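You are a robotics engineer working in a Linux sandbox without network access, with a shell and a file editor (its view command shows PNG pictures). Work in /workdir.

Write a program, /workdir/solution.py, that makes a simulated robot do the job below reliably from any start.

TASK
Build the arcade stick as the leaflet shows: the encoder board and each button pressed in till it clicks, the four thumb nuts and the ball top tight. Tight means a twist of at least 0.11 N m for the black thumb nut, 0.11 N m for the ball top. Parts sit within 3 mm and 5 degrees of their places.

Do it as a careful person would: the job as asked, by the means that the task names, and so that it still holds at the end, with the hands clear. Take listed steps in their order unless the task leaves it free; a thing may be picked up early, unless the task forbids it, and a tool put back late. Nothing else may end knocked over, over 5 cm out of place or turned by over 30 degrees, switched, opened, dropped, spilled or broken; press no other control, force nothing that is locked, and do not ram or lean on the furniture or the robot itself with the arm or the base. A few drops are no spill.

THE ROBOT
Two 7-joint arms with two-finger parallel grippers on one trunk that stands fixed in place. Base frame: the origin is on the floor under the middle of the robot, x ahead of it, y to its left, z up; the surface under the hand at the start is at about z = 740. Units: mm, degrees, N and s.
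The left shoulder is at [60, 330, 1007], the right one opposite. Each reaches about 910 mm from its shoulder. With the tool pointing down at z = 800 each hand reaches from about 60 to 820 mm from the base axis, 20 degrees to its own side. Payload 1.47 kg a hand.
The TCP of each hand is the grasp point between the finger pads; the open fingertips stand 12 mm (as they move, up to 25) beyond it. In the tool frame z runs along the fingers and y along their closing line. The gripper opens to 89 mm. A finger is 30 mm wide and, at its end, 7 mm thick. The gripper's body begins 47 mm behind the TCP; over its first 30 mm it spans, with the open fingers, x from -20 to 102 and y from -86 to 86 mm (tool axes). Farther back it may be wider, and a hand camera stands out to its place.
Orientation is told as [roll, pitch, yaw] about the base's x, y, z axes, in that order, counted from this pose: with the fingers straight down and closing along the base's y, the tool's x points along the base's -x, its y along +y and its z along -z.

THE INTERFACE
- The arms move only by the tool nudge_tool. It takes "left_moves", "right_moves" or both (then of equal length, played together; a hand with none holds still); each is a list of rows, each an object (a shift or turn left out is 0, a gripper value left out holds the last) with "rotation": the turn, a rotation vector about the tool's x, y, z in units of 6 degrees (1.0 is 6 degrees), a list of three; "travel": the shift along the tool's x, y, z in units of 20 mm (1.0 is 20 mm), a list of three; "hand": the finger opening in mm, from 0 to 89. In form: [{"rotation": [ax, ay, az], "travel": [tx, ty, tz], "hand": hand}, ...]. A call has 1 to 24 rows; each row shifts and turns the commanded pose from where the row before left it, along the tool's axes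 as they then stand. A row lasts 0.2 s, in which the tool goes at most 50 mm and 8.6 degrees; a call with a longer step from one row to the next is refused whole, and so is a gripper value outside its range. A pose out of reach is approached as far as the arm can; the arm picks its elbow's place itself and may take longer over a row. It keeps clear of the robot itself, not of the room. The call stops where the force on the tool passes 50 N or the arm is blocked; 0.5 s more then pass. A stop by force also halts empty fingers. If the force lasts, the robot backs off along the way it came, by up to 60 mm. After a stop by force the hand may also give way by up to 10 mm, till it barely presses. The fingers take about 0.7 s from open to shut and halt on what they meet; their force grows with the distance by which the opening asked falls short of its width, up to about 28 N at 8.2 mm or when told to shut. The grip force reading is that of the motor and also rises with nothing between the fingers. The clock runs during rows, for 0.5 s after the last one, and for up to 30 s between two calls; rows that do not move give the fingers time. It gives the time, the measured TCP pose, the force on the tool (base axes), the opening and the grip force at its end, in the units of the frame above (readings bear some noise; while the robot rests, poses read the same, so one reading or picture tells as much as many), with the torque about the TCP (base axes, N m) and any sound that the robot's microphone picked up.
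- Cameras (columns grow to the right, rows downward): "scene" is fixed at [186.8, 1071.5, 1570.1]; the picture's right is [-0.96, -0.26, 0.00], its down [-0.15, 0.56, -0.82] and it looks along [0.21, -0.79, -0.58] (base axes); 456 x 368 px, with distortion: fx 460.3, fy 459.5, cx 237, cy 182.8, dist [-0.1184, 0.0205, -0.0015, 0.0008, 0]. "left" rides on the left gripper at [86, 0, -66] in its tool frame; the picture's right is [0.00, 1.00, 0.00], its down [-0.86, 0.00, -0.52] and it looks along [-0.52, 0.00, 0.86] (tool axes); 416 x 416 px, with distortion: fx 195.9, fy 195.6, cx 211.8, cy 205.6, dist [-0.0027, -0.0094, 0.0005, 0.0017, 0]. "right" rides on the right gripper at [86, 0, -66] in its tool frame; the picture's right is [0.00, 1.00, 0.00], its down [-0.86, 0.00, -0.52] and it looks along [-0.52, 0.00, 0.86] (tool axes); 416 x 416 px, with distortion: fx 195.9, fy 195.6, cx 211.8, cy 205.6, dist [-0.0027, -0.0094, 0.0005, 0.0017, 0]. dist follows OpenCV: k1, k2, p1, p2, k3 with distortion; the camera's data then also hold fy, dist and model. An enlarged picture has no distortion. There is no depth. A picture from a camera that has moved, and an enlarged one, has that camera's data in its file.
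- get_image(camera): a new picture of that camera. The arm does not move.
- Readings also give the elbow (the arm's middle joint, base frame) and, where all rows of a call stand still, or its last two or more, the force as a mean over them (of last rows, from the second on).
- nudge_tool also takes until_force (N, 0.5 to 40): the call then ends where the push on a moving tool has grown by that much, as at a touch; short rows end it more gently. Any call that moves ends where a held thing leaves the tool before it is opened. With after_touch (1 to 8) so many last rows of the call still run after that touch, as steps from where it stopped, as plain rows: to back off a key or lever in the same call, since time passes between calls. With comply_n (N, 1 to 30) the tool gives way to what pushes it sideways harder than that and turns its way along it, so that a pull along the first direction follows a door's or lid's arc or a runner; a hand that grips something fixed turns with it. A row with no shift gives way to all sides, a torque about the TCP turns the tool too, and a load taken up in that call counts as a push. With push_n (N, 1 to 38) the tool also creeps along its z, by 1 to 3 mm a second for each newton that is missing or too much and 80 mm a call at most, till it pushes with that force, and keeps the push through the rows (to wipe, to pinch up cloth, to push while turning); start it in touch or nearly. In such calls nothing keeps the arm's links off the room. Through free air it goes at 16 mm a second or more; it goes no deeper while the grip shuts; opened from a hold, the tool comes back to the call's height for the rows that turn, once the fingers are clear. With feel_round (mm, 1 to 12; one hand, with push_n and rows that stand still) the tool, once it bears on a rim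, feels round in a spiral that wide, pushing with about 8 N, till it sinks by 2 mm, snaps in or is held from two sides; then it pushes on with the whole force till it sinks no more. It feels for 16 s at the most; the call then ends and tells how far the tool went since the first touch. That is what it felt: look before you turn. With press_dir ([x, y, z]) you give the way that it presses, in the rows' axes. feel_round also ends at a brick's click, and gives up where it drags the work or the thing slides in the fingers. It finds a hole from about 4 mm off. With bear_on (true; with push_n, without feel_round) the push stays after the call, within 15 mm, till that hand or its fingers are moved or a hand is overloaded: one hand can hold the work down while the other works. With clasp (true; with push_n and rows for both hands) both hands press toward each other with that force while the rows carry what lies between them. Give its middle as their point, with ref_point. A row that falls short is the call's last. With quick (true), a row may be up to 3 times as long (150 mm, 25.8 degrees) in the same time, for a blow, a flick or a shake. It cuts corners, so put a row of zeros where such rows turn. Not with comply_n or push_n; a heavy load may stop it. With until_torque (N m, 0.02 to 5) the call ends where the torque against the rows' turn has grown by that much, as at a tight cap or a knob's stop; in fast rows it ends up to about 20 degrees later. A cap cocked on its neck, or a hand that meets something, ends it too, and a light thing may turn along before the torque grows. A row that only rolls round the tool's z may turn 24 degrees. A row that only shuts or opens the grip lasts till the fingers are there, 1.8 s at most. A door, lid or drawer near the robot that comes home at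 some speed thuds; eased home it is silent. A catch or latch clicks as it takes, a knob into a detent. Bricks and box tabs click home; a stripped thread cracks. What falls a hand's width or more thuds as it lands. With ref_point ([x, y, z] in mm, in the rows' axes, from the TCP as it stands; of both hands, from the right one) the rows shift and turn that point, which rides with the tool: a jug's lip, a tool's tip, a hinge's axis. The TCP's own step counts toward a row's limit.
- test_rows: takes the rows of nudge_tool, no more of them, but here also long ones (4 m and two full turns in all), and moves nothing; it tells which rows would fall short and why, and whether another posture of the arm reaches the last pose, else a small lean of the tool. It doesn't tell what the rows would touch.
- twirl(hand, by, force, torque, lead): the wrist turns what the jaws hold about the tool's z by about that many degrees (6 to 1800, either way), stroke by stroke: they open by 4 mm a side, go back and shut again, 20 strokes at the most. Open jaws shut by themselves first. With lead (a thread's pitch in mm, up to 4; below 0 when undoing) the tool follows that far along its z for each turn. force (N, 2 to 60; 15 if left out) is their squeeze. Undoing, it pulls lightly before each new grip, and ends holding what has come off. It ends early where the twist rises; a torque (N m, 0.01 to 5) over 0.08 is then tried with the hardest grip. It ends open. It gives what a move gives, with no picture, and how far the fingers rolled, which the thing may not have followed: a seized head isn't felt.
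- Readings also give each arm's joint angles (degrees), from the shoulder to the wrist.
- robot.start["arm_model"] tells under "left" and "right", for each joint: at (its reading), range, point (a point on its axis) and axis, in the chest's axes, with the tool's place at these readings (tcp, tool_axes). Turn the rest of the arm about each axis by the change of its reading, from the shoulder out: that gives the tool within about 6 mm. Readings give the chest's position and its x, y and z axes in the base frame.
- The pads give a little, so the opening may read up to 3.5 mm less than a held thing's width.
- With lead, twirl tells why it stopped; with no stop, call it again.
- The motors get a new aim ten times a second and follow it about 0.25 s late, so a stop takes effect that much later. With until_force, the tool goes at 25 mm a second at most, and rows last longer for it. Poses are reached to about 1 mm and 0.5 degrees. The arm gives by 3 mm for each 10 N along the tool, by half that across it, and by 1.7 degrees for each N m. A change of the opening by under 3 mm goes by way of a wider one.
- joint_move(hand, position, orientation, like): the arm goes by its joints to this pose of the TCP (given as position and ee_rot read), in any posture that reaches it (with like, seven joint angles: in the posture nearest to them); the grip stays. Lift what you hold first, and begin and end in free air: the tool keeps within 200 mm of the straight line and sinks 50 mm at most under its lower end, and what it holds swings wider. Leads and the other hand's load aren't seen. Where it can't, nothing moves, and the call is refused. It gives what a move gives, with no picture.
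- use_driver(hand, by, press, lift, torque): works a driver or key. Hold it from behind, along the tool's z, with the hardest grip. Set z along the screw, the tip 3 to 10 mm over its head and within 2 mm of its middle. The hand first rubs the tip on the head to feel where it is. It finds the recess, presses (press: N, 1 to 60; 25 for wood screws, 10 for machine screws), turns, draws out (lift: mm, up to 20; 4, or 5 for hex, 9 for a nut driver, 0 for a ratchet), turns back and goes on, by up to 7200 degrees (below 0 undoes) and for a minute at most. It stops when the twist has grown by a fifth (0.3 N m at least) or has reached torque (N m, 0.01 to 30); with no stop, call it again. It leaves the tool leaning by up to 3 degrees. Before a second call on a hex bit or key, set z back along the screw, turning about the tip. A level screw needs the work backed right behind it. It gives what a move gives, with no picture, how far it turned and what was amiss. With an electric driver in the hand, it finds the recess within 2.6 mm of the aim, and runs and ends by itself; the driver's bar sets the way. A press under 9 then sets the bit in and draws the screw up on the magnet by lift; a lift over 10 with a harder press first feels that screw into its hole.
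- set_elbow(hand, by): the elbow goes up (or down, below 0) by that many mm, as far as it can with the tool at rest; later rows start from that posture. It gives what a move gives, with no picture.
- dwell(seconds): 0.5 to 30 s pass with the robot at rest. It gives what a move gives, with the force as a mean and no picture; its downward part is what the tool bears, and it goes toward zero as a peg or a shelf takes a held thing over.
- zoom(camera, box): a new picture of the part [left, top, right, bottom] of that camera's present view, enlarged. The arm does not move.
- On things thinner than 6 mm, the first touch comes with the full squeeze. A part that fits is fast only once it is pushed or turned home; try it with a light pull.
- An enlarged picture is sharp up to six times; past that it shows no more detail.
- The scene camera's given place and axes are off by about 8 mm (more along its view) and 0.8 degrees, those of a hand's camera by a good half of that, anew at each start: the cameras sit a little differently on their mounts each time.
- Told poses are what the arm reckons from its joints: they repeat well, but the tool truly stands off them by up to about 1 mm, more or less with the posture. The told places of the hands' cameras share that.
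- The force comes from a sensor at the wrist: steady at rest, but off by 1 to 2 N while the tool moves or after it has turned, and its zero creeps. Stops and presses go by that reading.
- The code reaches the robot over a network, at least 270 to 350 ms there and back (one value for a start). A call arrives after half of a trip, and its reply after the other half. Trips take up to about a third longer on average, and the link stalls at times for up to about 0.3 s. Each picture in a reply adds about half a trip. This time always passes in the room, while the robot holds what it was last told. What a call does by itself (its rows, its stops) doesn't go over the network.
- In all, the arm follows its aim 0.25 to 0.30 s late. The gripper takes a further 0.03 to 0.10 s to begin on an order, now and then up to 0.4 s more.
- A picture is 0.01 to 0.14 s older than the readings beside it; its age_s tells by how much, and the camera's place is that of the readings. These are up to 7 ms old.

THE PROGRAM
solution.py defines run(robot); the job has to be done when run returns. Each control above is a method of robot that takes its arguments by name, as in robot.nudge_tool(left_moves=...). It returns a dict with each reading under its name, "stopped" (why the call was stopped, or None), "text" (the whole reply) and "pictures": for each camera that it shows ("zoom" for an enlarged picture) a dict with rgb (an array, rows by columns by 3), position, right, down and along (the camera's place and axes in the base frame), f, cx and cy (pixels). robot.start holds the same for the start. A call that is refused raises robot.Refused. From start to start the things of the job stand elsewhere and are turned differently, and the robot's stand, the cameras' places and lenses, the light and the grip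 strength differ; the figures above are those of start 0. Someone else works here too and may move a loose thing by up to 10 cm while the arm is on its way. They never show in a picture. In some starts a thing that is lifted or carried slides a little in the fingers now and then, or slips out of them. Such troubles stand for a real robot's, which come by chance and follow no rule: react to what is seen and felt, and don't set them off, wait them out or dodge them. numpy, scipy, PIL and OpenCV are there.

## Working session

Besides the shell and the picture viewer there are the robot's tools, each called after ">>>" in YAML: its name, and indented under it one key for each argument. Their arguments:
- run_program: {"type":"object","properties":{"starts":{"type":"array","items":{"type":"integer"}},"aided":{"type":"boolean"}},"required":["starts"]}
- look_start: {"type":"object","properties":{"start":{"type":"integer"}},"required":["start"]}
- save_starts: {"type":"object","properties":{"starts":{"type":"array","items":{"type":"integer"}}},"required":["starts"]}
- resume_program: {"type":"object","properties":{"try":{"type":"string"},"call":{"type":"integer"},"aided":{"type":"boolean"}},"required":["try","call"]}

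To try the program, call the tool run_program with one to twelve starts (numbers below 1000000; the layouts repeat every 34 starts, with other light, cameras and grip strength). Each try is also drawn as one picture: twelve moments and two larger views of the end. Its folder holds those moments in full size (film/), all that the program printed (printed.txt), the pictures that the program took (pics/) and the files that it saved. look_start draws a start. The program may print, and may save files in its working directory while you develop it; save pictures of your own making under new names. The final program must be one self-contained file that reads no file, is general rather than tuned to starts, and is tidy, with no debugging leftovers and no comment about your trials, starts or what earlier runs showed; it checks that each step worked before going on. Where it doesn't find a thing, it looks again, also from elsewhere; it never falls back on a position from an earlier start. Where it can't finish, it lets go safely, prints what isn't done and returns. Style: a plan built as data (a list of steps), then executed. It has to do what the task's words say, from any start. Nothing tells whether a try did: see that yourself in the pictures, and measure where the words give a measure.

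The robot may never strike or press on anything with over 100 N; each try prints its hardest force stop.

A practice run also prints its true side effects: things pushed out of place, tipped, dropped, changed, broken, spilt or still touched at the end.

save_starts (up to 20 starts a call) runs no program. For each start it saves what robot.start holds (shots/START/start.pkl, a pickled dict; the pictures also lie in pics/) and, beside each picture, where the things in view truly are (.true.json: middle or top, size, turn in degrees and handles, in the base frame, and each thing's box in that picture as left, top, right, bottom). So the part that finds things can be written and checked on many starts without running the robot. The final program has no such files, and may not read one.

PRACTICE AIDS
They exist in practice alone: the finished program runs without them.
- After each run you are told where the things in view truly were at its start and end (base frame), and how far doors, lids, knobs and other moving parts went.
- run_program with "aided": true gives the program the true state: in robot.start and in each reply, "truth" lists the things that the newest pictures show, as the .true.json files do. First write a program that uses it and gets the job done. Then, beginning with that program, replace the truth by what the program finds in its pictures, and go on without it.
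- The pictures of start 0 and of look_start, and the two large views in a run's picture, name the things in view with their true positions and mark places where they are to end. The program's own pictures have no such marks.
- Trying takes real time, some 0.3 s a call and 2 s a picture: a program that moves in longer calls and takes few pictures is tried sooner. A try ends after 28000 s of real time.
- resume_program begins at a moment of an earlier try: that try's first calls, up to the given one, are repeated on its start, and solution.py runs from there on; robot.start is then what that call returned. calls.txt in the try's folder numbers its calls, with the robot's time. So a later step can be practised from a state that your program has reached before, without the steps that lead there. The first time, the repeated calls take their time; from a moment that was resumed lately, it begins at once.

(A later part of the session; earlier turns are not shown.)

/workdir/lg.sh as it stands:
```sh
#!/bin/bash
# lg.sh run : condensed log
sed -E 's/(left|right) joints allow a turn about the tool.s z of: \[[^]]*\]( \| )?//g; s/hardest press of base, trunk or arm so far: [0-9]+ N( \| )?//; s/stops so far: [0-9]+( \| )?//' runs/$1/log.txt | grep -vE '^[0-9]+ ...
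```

```bash
cd /workdir; ls; ls runs 2>/dev/null | tail; cat g.sh; cat sm.py
```

```text
__pycache__
bt.py
build.sh
dbg.py
dev.py
ds.py
e.py
ev.py
f.sh
fake.py
g.sh
lg.sh
mont.py
my
pics
runs
shots
sim.py
sims.sh
sm.py
solution.py
src
src_v019
src_v024
src_v025
src_v026
src_v029
start0
sub.py
t.py
v.py
vw.py
x1.py
x2.py
x_ball.py
x_clasp.py
x_data.py
x_drop.py
x_drop2.py
x_flip.py
x_hand.py
x_rec.py
x_rec2.py
x_rest.py
x_self.py
x_w.py
xbase.py
xlib.py
sim24
sim26
sim28
sim29
sim3
sim33
sim4
sim5
sim6
sim8
#!/bin/bash
# g.sh run from to : terse log
./lg.sh $1 260 | awk -v a=$2 -v b=$3 '$1>=a && $1<=b' | grep -vE "${V:-> (scan|take)|still|feel|None}" | sed -E 's/ F\[[^]]*\]//; s/best_grasp (.) <[^>]*> ->/grasp \1 /; s/inspect (.) <[^>]*> -> </insp \1 </; s/(in_fingers|with_hole) ([^ ]+) <[^>]*> ->/\1 \2/; s/  +/ /g; s/\[ /[/g; s/joint_move.*moved/jm/; s/; the commanded pose.*//; s/fit the //; s/ j3=-?[0-9]{1,2}$//' | cut -c1-${W:-150}; echo
# sm.py run... : troubles per step, terse
import sys,re,itertools
for r in sys.argv[1:]:
    print('##',r); out=[]
    for l in open(f'runs/{r}/log.txt'):
        if '=====' in l: out.append([l.split()[0]+' '+re.sub(r'.*fit the | at .*|\n| button','',l)])
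        elif ('!!' in l or 'CRASH' in l or 'ELBOW' in l or 'passed' in l) and '!! at' not in l and out:
            m=re.sub(r'^\d+ \d+s +(!! )?(fit the .*?\): )?','',l.strip()); m=re.sub(r'the |encoder |thumb |large |small |shaft | unit|dust | top','',m)
            m=re.sub(r'TESTDROP (high)?.*',r'DROP\1',m); m=re.sub(r'.*slipped out.*','slip',m); m=re.sub('not done.*','NOTDONE',m)
            if not(m=='slip' and 'DROP' in out[-1][-1]) and 'is built' not in m: out[-1].append(l.split()[0]+':'+m[:38])
    for o in out:
        if len(o)>1 and not all('DROP' in x for x in o[1:]):
            print(o[0],'|',*[g[0]+(f' x{len(g)}' if len(g)>1 else '')+';' for g in [list(g) for k,g in itertools.groupby(o[1:],lambda x:x.split(':',1)[1])]])
    print('  clean drops:',sum(len(o)-1 for o in out if all('DROP' in x for x in o[1:])))
```

```bash
cd /workdir; ls runs | grep 029; python3 sm.py $(ls runs | grep 029_); for r in runs/029_*; do echo $r; tail -n 3 $r/printed.txt | cut -c1-200; done
```

```text
029_start34
029_start35
029_start52
029_start53
029_start54
029_start57
029_start59
029_start60
029_start61
029_start63
029_start64
029_start65
## 029_start34
296 thumb nut | 311:fingers did not close on nut;
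  clean drops: 0
## 029_start35
93 lever unit | 107:lever has slid in fingers;
143 button panel | 173:panel did not come up with hands;
240 thumb nut | 252:slip;
567 red large | 575:button is no longer where it was seen;
  clean drops: 0
## 029_start52
179 thumb nut | 186:nut is no longer where it was seen; 277:nut has not run home;
  clean drops: 0
## 029_start53
  clean drops: 0
## 029_start54
710 green large | 722:fingers met something beside button x3;
  clean drops: 0
## 029_start57
127 button panel | 159:hands were stopped with panel: stopped x3; 254:panel is not on case;
880 green large | 892:slip;
1019 small | 1092:slip x2;
  clean drops: 0
## 029_start59
501 red large | 517:slip;
595 red large | 608:fingers met something beside button x4;
  clean drops: 0
## 029_start60
342 thumb nut | 356:fingers met something beside nut; 379:right arm finds no clear way; 397:fingers met something beside nut; 420:right arm finds no clear way; 438:fingers met something beside nut; 461:right arm finds no clear way; 479:fingers met something beside nut; 502:right arm finds no clear way; 504:NOTDONE;
  clean drops: 0
## 029_start61
435 blue large | 468:slip;
791 shaft sleeve | 805:sleeve is no longer where it was seen;
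  clean drops: 0
## 029_start63
  clean drops: 0
## 029_start64
  clean drops: 0
## 029_start65
54 encoder board | 69:board is no longer in hand;
242 thumb nut | 271:nut is not on its thread;
342 thumb nut | 355:slip;
  clean drops: 0
runs/029_start34
runs/029_start35
runs/029_start52
runs/029_start53
runs/029_start54
runs/029_start57
runs/029_start59
runs/029_start60
runs/029_start61
runs/029_start63
runs/029_start64
runs/029_start65
```

```bash
cd /workdir
ls runs/029_start60; ./g.sh 029_start60 342 400
```

```text
calls.txt
film
film.png
log.txt
pics
printed.txt
solution.py
states.pkl
views.pkl
342 1004s > move_case [432.5 104.9 805.7]y-0.3t0
342 1004s ===== thumb nut at (73, 118) cpu 79
349 1017s insp R <black thumb [203.4 313.2 747.5] t90 0.73> 
349 1017s grasp R G([221.3 318.3 766.5]y-164.1t0 c11.1 gap-0.6 o13) 
356 1031s !! thumb nut at (73, 118): the fingers met something beside the thumb nut
356 1031s > recover 
361 1040s > move_case [432.5 104.6 805.7]y-0.3t0
370 1060s insp R <black thumb [203.4 313.3 747.5] t90 0.74> 
370 1060s grasp R G([203.4 313.3 766.6]y-74.1t0 c15.5 gap1.9 o26) 
371 1063s REFUSED jm [203. 313. 883.] [-0. -0. -74.]
373 1066s REFUSED jm [203. 313. 883.] [-0. -0. -74.]
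376 1070s REFUSED jm [203. 313. 883.] [-0. -0. -74.]
378 1073s REFUSED jm [203. 313. 883.] [-0. -0. -74.]
379 1073s !! thumb nut at (73, 118): the right arm finds no clear way
379 1073s > recover 
383 1080s > move_case [432.6 104.5 805.7]y-0.3t0
390 1093s insp R <black thumb [203.4 313.1 747.5] t90 0.76> 
390 1093s grasp R G([221.3 318.3 766.5]y-164.0t0 c19.0 gap-0.6 o13) 
397 1107s !! thumb nut at (73, 118): the fingers met something beside the thumb nut
397 1107s > recover 
```

```bash
cd /workdir; wc -l src/*; cat src/50_grasp.py
```

```text
    13 src/00_head.py
    23 src/05_kit.py
   130 src/10_geom.py
    20 src/12_block.py
   123 src/15_kinds.py
    92 src/20_view.py
    66 src/25_find.py
   253 src/30_know.py
   248 src/40_arm.py
   230 src/45_room.py
   184 src/50_grasp.py
   233 src/60_finder.py
   239 src/65_handler.py
   256 src/70_builder.py
    96 src/80_plan.py
  2206 total


# ---------------------------------------------------------------- grasps

PAD = 15.7          # half the width of a finger
HAND_GAP = 1.2      # what each of two hands leaves free beside a part's waist
ASIDES = (0, 6, -6, 11, -11)    # how far off the middle of the pads a part may be held
BALL_TILT = 30      # how far the hand may lean to take or leave a ball that has rolled


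@dataclass(eq=False)
class Grasp:
    pose: Pose
    width: float
    cost: float
    opening: float = 0.0
    gap: float = 0.0


def lying_holds(thing):
    """A round part on its side is held with one end sticking out for the other hand, or if need be by both ends."""
    kind, pose = thing.kind, thing.pose
    for end, depth in itertools.product((-1, 1), (6, 4.5, 3)):
        along = pose.axis * end
        closing = unit(np.cross(along, Z))
        axes = np.column_stack([along, closing, np.cross(along, closing)])
        for shift in (0, 6) if kind is SLEEVE else (0,):
            tips = pose(Z * kind.waist) + axes @ [PAD + HAND_GAP + shift, 0, depth]
            yield 1.5 * (end + 1) * (kind is not SLEEVE) + 6 - depth + shift / 3, axes, tips, kind.width(end)
        axes = down(heading(closing))
        for aside in ASIDES:
            yield 20 - depth + abs(aside) / 5, axes, pose.p + axes @ [aside, 0, depth], kind.size[2] + 1


def askew_holds(thing):
    """With the fingers straight down, a lever that leans is held by its shaft and a board by its long edges."""
    pose = thing.pose
    axes = down(heading(pose.axis if thing.kind is LEVER else pose.R[:, 1]))
    if thing.kind is LEVER:
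        point, width, asides = pose(Z * 44), 9.5, (0, -6)
    else:
        section = pose([(x, 0, z) for x in (-22, 22) for z in (-3, 8.5)])
        point, width, asides = vec(*section.mean(0)[:2], section[1::2, 2].min()), np.ptp(section @ axes[:, 1]), ASIDES
    for aside, depth, yaw in itertools.product(asides, (7, 4), (0, 180)):
        cost = 18 - depth + abs(aside) / 5 + 10 * thing.lies
        yield cost, axes @ turn(Z * yaw), point + axes @ [aside, 0, depth], width


def holds(thing):
    """The ways to hold the thing: cost, tool axes, the point between the fingertips, and its width there."""
    kind, pose = thing.kind, thing.pose
    if kind is BALL:
        pose = Pose(pose.p, swing(Z, pose.axis, BALL_TILT))
    elif thing.lies and kind.profile:
        yield from lying_holds(thing)
        return
    elif not kind.profile:
        yield from askew_holds(thing)
    leans = (0, 10, -10, 20, -20) + (-35, 55) * bool(pose.axis[2] < 0.7) + (90, -90) * bool(pose.axis[2] < 0.5)
    for yaw, aside in itertools.product(range(90, 450, kind.symmetry or 15), ASIDES):
        cost = 0 if aside == 0 else 3 + abs(aside) / 5
        if pose.axis[2] < 0 and kind.profile:
            axes = pose.R @ turn(Z * yaw)
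            yield cost, axes, pose(Z * (kind.waist - HAND_GAP)) + axes[:, 0] * aside, kind.width(-1)
            continue
        for (rise, z), lean in itertools.product(enumerate(np.linspace(*kind.grip_z, 3)), leans):
            axes = pose.R @ down(yaw, lean)
            if axes[2, 2] < -0.5:
                yield cost + 1.2 * rise + abs(lean) / 4, axes, pose(Z * z) + axes[:, 0] * aside, kind.width(1)


def best_grasp(arm, thing, blocks, failed):
    """The grasp that is plainest and keeps clearest of the blocks, unlike those that failed; None if out of reach."""
    grasps, best = [], None
    for cost, axes, tips, width in holds(thing):
        grasps += [Grasp(Pose(tips - axes[:, 2] * fingertip(width), axes), width, cost + extra, width + play)
                   for play, extra in ((11, 0), (7, 1), (4, 2.5))]
    for grasp in sorted(grasps, key=lambda g: g.cost):
        if best and grasp.cost >= best.cost:
            break
        if not arm.chain.within_reach(grasp.pose):
            continue
        grasp.gap = clearance(blocks, grasp.pose, grasp.opening)
        grasp.cost += max(0, 3.5 - grasp.gap) ** 2 / 2
        grasp.cost += 8 * sum(norm(pose.p - grasp.pose.p) < 15 and abs(pose.R[:, 1] @ grasp.pose.R[:, 1]) > 0.85
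                              for pose in failed)
        if best is None or grasp.cost < best.cost:
            grasp.cost += arm.effort(grasp.pose + (Z * 85 - grasp.pose.axis * 30), grasp.pose) / 200
            if grasp.cost < (best.cost if best else np.inf):
                best = grasp
    return best


def hook(side, roll, along, yaw):
    """The tool's pose in the panel's frame, and its opening, with a long edge caught between its slanted fingers."""
    opening = (3.7 + 7 * np.cos(np.radians(roll))) / np.sin(np.radians(roll))
    axes = turn(Y * side * roll) @ down(yaw)
    lower_pad = vec(0, np.sign(axes[0, 1]) * side * opening / 2, fingertip(opening) - 7)
    return Pose(vec(side * CASE_HALF[0], along, -1.5) - axes @ lower_pad, axes), opening


class Clasp:
    """Both hands on the panel's long edges, each gap mm outside its edge."""
    OPEN, SHUT = 5.0, -3.0
    BALANCE = 4.5       # where the panel's weight acts, along its y

    def __init__(self, arms, panel, route, blocks):
        """Chooses how to hook on so that the hands keep clear and can follow the route."""
        self.arms, self.panel, self.gap, options = arms, panel, self.OPEN, []
        for shift in (0, 8, -8):
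            hooks = [self.best_hook(arm, self.BALANCE + shift, route, blocks) for arm in arms]
            options.append((sum(grasp.cost for grasp in hooks) + abs(shift) / 4, hooks))
        self.hooks = dict(zip(arms, min(options, key=lambda option: option[0])[1]))

    def best_hook(self, arm, along, route, blocks):
        side, grasps = np.sign(self.panel.R[1, 0] + 0.5 * self.panel.R[0, 0]) * arm.side, []
        for roll, yaw in itertools.product((22, 26, 18, 30), (90, 270)):
            pose, opening = hook(side, roll, along, yaw)
            if arm.effort(*(place @ pose for place in route)) < np.inf:
                gap = clearance(blocks, self.panel @ (pose + X * side * self.OPEN), opening)
                grasps.append(Grasp(pose, 0, abs(roll - 22) / 4 + max(0, 3.5 - gap) ** 2, opening, gap))
        if not grasps:
            raise Trouble("the panel's way is out of reach")
        return min(grasps, key=lambda grasp: grasp.cost)

    def tool(self, arm, panel=None, gap=None):
        pose = self.hooks[arm].pose
        return (panel or self.panel) @ (pose + X * np.sign(pose.p[0]) * (self.gap if gap is None else gap))

    def move(self, panel, gap, step, **options):
        """Takes both hands along with the panel's pose; tells whether nothing stopped them."""
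        path = between(self.panel, panel, step, 2.5, int(abs(gap - self.gap)))
        states, first = list(zip(path, np.linspace(self.gap, gap, len(path) + 1)[1:])), self.arms[0]
        while part := states[:24]:
            ways = {arm: [self.tool(arm, *state) for state in part] for arm in self.arms}
            rows = {f"{arm.name}_moves": rows_of([arm.aim] + way) for arm, way in ways.items()}
            reply = first.call("nudge_tool", **rows, **options)
            for arm, way in ways.items():
                arm.note(reply)
                arm.keep_aim(way[-1])
            if first.stopped:
                self.panel, self.gap = part[first.nearest(ways[first])]
                self.panel += Z * np.mean([arm.pose.p[2] - self.tool(arm).p[2] for arm in self.arms])
                return False
            (self.panel, self.gap), states = part[-1], states[24:]
        return True

    def go(self, panel, gap, step):
        """A move that nothing should stop. If the panel rattles in the fingers, it goes on when it is seen there."""
        for _ in range(8):
            if self.move(panel, gap, step):
                return
            if not self.arms[0].jolted or not self.bears_panel():
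                break
        raise Trouble(f"the hands were stopped with the panel: {self.arms[0].stopped}")

    @property
    def span(self):
        return norm(self.arms[0].pose.p - self.arms[1].pose.p)

    def carry(self, *stations):
        """A long move in legs, each of which makes good what the hands have drifted aside and apart."""
        span = self.span
        for station in stations:
            for leg in between(self.panel, station, 64, 20):
                for arm in self.arms:
                    drift = (arm.pose.p - self.tool(arm).p) @ self.panel.R
                    drift[0] = np.sign(self.hooks[arm].pose.p[0]) * np.clip(self.span - span, 0, 1)
                    arm.aim += self.panel.R @ drift
                self.go(leg, self.SHUT, 8)

    def lower(self, panel, step, force):
        for _ in range(8):
            if self.move(panel, self.SHUT, step, until_force=force) or not self.arms[0].jolted:
                return

    def bears_panel(self):
        seen = self.sight(self.panel)
        return seen.score > 0.2 and abs(seen.pose.p[2] - self.panel.p[2]) < 4

    def sight(self, panel):
        """The panel as both cameras see it near that pose."""
        views = [arm.look(panel(Y * 50 * np.sign(self.hooks[arm].pose.R[1, 0])), 220) for arm in self.arms]
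        return refine(views, Thing(PANEL, panel), FREE, (6, 3, 1.6, 0.9))
```

```bash
cd /workdir; cat src/65_handler.py
```

```text
# ---------------------------------------------------------------- handling parts

MEETING = (-20, -215, 140)      # where one hand passes a part to the other, in the mat's frame


def from_above(held):
    return held.kind is BALL or held.pose.axis[2] < -0.55


def sits_straight(held, fit):
    """Whether a held part is in line with the tool, and in its middle if it is to be screwed on."""
    return angle(held.pose.axis, -Z) < 3.5 and abs(held.pose.inv.p[:2]).max() < (2 if fit.lead else 13)


def most_upright(arm):
    """The held part's axes when it is as upright as it can be without the hand reaching under it."""
    held, hand = arm.held, hand_points(round(arm.opening))[0]
    for lean in (60, BALL_TILT, 15)[held.kind is BALL:] if from_above(held) else ():
        tool = swing(TOOL_DOWN @ held.pose.axis, Z, lean) @ TOOL_DOWN
        if (hand @ tool[2]).min() > (held.hull @ tool[2]).min() - 5:
            return tool @ held.pose.R
    return TOOL_DOWN @ held.pose.R


class Handler(Finder):
    """Picks loose parts up, turns them the right way up, carries them and sets them down."""

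    def __init__(self, robot):
        super().__init__(robot)
        self.failed_grasps = []
        self.doubted = []       # places at which the last look before a grasp missed the part
        self.attempt = 0        # how often the present step has failed

    def pick(self, thing, *places, may_clear=True):
        """Takes the thing with the arm that suits the places, and returns that arm."""
        choices = []
        for arm in self.by_reach(thing.pose.p, *places):
            grasp = best_grasp(arm, thing, self.room.blocks(thing), self.failed_grasps)
            if grasp:
                choices.append((grasp.cost + 4 * len(choices), arm, grasp))
            if grasp and grasp.cost < 5:
                break
        if not choices:
            raise Trouble(f"the {thing.kind.name} is out of reach")
        _, arm, grasp = min(choices, key=lambda choice: choice[0])
        if may_clear and self.clear_way(thing, grasp.pose, grasp.opening):
            return self.pick(thing, *places, may_clear=False)
        if grasp.gap < -9:
            self.room.empty.append(thing.pose.p)
            self.room.forget(thing)
            raise Missing(f"there is no room for the fingers round the {thing.kind.name}", thing.pose.p)
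        back = -grasp.pose.axis
        depth = min(thing.kind.size[2], 24) + 6
        self.failed_grasps.append(grasp.pose)
        self.travel(self.use(arm), grasp.pose + back * depth, thing, grasp.opening)
        if arm.feel(grasp.pose + back * depth, step=5, force=4) > 3:
            raise Missing(f"the way to the {thing.kind.name} is blocked", thing.pose.p)
        self.check_still_there(arm, thing)
        arm.home_in(grasp.pose + back * (depth - 2))
        if arm.feel(grasp.pose, step=2.5, force=3) > 1.8:
            raise Missing(f"the fingers met something beside the {thing.kind.name}", thing.pose.p)
        # A washer that lies flat is caught by the very tips, and a hard grip would squeeze it out.
        arm.take(thing, grasp.width, lightly=thing.kind is WASHER and grasp.gap < 0)
        self.failed_grasps.pop()
        self.room.forget(thing)
        free = arm.aim + self.room.overhang(thing)
        arm.go(free + Z * 3, free + Z * 24, step=6)
        return arm

    def check_still_there(self, arm, thing):
        """A last look before the grasp, unless the thing is hidden or such a look has been wrong about it."""
        view = arm.look(thing.pose.p, 60 + max(thing.kind.size))
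        if self.room.hides(thing, view.pose.p) or any(norm(place - thing.pose.p) < 2.5 for place in self.doubted):
            return
        seen = refine([view], thing, LEVEL, (2.5, 1.6, 0.9))
        if seen.score < 0.25 or norm(seen.pose.p - thing.pose.p) > 3.5:
            self.doubted.append(thing.pose.p)
            self.failed_grasps.pop()
            raise Missing(f"the {thing.kind.name} is no longer where it was seen", thing.pose.p)

    def clear_way(self, target, pose, opening):
        """Moves a part away that would be under the hand; tells whether there was one."""
        for guess in self.room.likely:
            if guess is not target and clearance(guess.blocks, pose, opening) < 1:
                thing = self.confirm(guess)
                if thing and thing.kind is not PANEL and clearance(thing.blocks, pose, opening) < 1:
                    self.set_down(self.turn_upright(self.pick(thing, may_clear=False)), away_from=pose.p)
                return True
        return False

    def carry(self, arm, pose):
        """Takes the held part to the pose, or just above it, low and slowly so that it cannot fall far."""
        if arm.aim.axis[2] > -0.5:
            self.travel(arm, self.under(arm, arm.aim))
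        room, start = self.room, arm.aim
        blocks = room.blocks() + [room.box((-900, 900), (-900, 900), MAT + 29)]
        low = [block for block in blocks if block.top < room.case.p[2] + 140]
        short, least = turn_of(pose.R @ start.R.T), min(0, clearance(room.blocks(), start, arm.opening)) - 2
        changes = [short] + [short - 360 * unit(short)] * bool(norm(short) > 80)
        for way, change in itertools.product(room.ways(start.p, pose.p, np.mean(arm.held.kind.size[:2]) / 2)[:8], changes):
            shares = np.linspace(0, 1, max(len(way), int(norm(change) / 8) + 2))
            points = np.transpose([np.interp(shares, np.linspace(0, 1, len(way)), values) for values in way.T])
            poses = low_over(low, [Pose(point, turn(change * share) @ start.R) for point, share in zip(points, shares)], arm)
            if arm.effort(*poses[::2], pose) < np.inf and all(clearance(blocks, at, arm.opening) > least for at in poses):
                if arm.move(*poses, pose + Z * max(0, poses[-1].p[2] - pose.p[2]), step=17):
                    return
                room.changed.append(arm.pose.p)
                break
        self.travel(arm, pose)

    @staticmethod
    def under(arm, pose):
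        """The pose with the fingers down, near the mat, from which the hand rises most easily to the given one."""
        poses = sorted((Pose(pose.p - Z * 150, down(yaw)) for yaw in range(0, 360, 45)), key=pose.turn_to)
        return next((low for low in poses if arm.effort(low, low + Z * 100) < np.inf), poses[0])

    def check_hold(self, arm, slack=5):
        """Makes sure that the part still sits in the fingers as it was taken, to that many degrees."""
        held = arm.held
        expected = replace(held, pose=arm.pose @ held.pose)
        seen = in_fingers(arm.look(expected.pose.p, 45 + 1.2 * max(held.kind.size)), expected)
        if seen.score > 0.4 and (norm(seen.pose.p - expected.pose.p) > 2.2 or seen.pose.turn_to(expected.pose) > slack):
            arm.held = replace(held, pose=arm.pose.inv @ seen.pose)
            raise Trouble(f"the {held.kind.name} has slid in the fingers")

    def turn_upright(self, arm):
        """Passes a round part with a free end from hand to hand till one holds it from above; returns that arm."""
        while arm.held.kind.profile and abs(arm.held.pose.axis[1]) < 0.7 and not from_above(arm.held):
            arm = self.hand_over(arm)
        return arm

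    def hold_out(self, giver):
        """Holds the part's free end toward the other hand: returns that hand's axes for taking it, and the part."""
        held, side, meeting = giver.held, -giver.side, self.room.mat(MEETING)
        end_on = abs(held.pose.axis[2]) > 0.7
        axes = turn(X * 90 * side) @ down(180) if end_on else down(90 * side)
        pose = Pose(meeting - axes @ held.pose.p, axes)
        self.carry(giver, self.under(giver, pose))
        self.travel(giver, pose)
        self.check_hold(giver, 10)
        part = replace(held, pose=giver.pose @ held.pose)
        out = part.pose.axis * np.sign(part.pose.axis[1]) * side
        return swing(Y * side, out) @ turn(X * -90 * side) @ down(180 - 90 * side), part

    def hand_over(self, giver):
        axes, part = self.hold_out(giver)
        taker, out = self.other(giver), -axes[:, 2]
        width = part.kind.width(np.sign(out @ part.pose.axis))
        goal = Pose(part.pose(Z * part.kind.waist) + out * (HAND_GAP + fingertip(width)), axes)
        self.travel(taker, goal + out * 85, opening=max(width + 10, 38))
        try:
            taker.home_in(goal + out * 40, goal + out * 22, step=15)
            if taker.feel(goal, step=2, force=3) > 1.8:
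                raise Trouble("the hands could not meet")
            taker.take(part, width)
        except Trouble:
            taker.grip(width + 10)
            taker.go(goal + out * 85, step=15)
            raise
        giver.release(12)
        giver.go(giver.aim + out * -85, step=15)
        return self.use(taker)

    def look_under(self, arm):
        """Shows the underside of a held ball to the other hand's camera, to learn where its hole is."""
        axes, ball = self.hold_out(arm)
        viewer = self.other(arm)
        self.travel(viewer, Pose(ball.pose.p - axes @ [30, 0, 110], axes), opening=80)
        seen = with_hole([viewer.look(ball.pose.p, 90)], ball)
        if not seen or angle(seen.pose.axis, ball.pose.axis) > 8:
            arm.held = replace(ball, pose=arm.pose.inv @ (seen.pose if seen else ball.pose.varied(FREE[3] * 90)))
        self.park(viewer)

    def goal_for(self, arm, place, turns, rise=0.0, wrist_free=False):
        """The tool's pose that puts the held part in the place, turned by any of these; None if there is none."""
        blocks, options = self.room.blocks(), []
        for yaw in turns:
            goal = place.turned(turn(Z * yaw), place.p) @ arm.held.pose.inv
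            cost = arm.effort(self.room.above(goal, arm.held), goal)
            if cost < np.inf and clearance(self.room.columns, goal, arm.opening) > 5:
                cost += goal.turn_to(arm.pose) + 3 * wrist_free * abs(arm.chain.solve(goal)[6])
                options.append((cost + 20 * max(0, 4 - clearance(blocks, goal + Z * rise, arm.opening + 8)), goal))
        return min(options, key=lambda option: option[0])[1] if options else None

    def free_spot(self, near, away_from):
        """A place on the mat with room round it that both arms reach."""
        room = self.room
        spots = room.mat(grid_of((160, 16), (380, 16), 0) + [-25, 0, MAT])
        space = np.min([block.aside(spots) for block in room.obstacles() + room.grounds[:1]]
                       + [10 - room.grounds[1].aside(spots)], axis=0)
        for arm in self.arms:
            space -= np.maximum(0, np.abs(norm((spots - arm.chain.shoulder)[:, :2]) - 460) - 200)
        if away_from is not None:
            space = np.minimum(space, norm(spots - away_from) - 70)
        return spots[np.argmax(np.minimum(space, 60) - norm(spots - near) / 50)]

    def set_down(self, arm, away_from=None):
        """Sets the held part on a free place of the mat: upright if it can, else with its top toward the robot."""
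        held, turns, axes = arm.held, np.arange(0, 360, 30), most_upright(arm)
        if held.kind is LEVER and axes[2, 2] < 0.8:
            turns = turns[np.abs(wrap(turns + heading(axes[:, 2]))) > 110]
        place = Pose(self.free_spot(arm.pose.p, away_from) - Z * (held.kind.hull @ axes[2]).min(), axes)
        goal = self.goal_for(arm, place, turns)
        if goal is None:
            raise Trouble(f"there is no place to set the {held.kind.name} down")
        self.carry(self.use(arm), goal + Z * 30)
        arm.feel(goal + Z * 14, step=5, force=3)
        arm.feel(goal + Z * -8, step=1.5)
        self.room.settle(replace(held, pose=arm.pose @ held.pose))
        arm.release(10)
        self.rise(arm)

    def fetch(self, step):
        """Takes up a part for the step so that it can be fitted: returns the arm and its pose at the seat."""
        seat, fit = self.room.case @ step.seat, step.fit
        for handled in range(7):
            thing = self.find(step.kind, step.colour, seat.p)
            if thing.kind is BALL and (handled or self.attempt) and angle(thing.pose.axis, Z) < 1:
                self.look_round(thing)
            arm = self.pick(thing, seat.p)
            if thing.kind is BALL and self.attempt and sits_straight(arm.held, fit):
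                self.look_under(arm)
            if sits_straight(arm.held, fit):
                turns = range(0, 360, step.kind.symmetry or 15)
                if goal := self.goal_for(arm, self.room.case @ arm.skew @ step.seat, turns, fit.deepest, fit.lead > 0):
                    return arm, goal
            self.set_down(self.turn_upright(arm))
        raise Trouble(f"the {step.kind.name} could not be taken the right way")

    def recover(self):
        """Frees both hands and lifts them clear; what they hold is set down on the mat."""
        for arm in sorted(self.arms, key=lambda arm: bool(arm.held)):
            if arm.held:
                self.set_down(arm)
            elif not arm.parked:
                arm.release(5 if arm.opening > 3 else 0)
                self.rise(arm)
```

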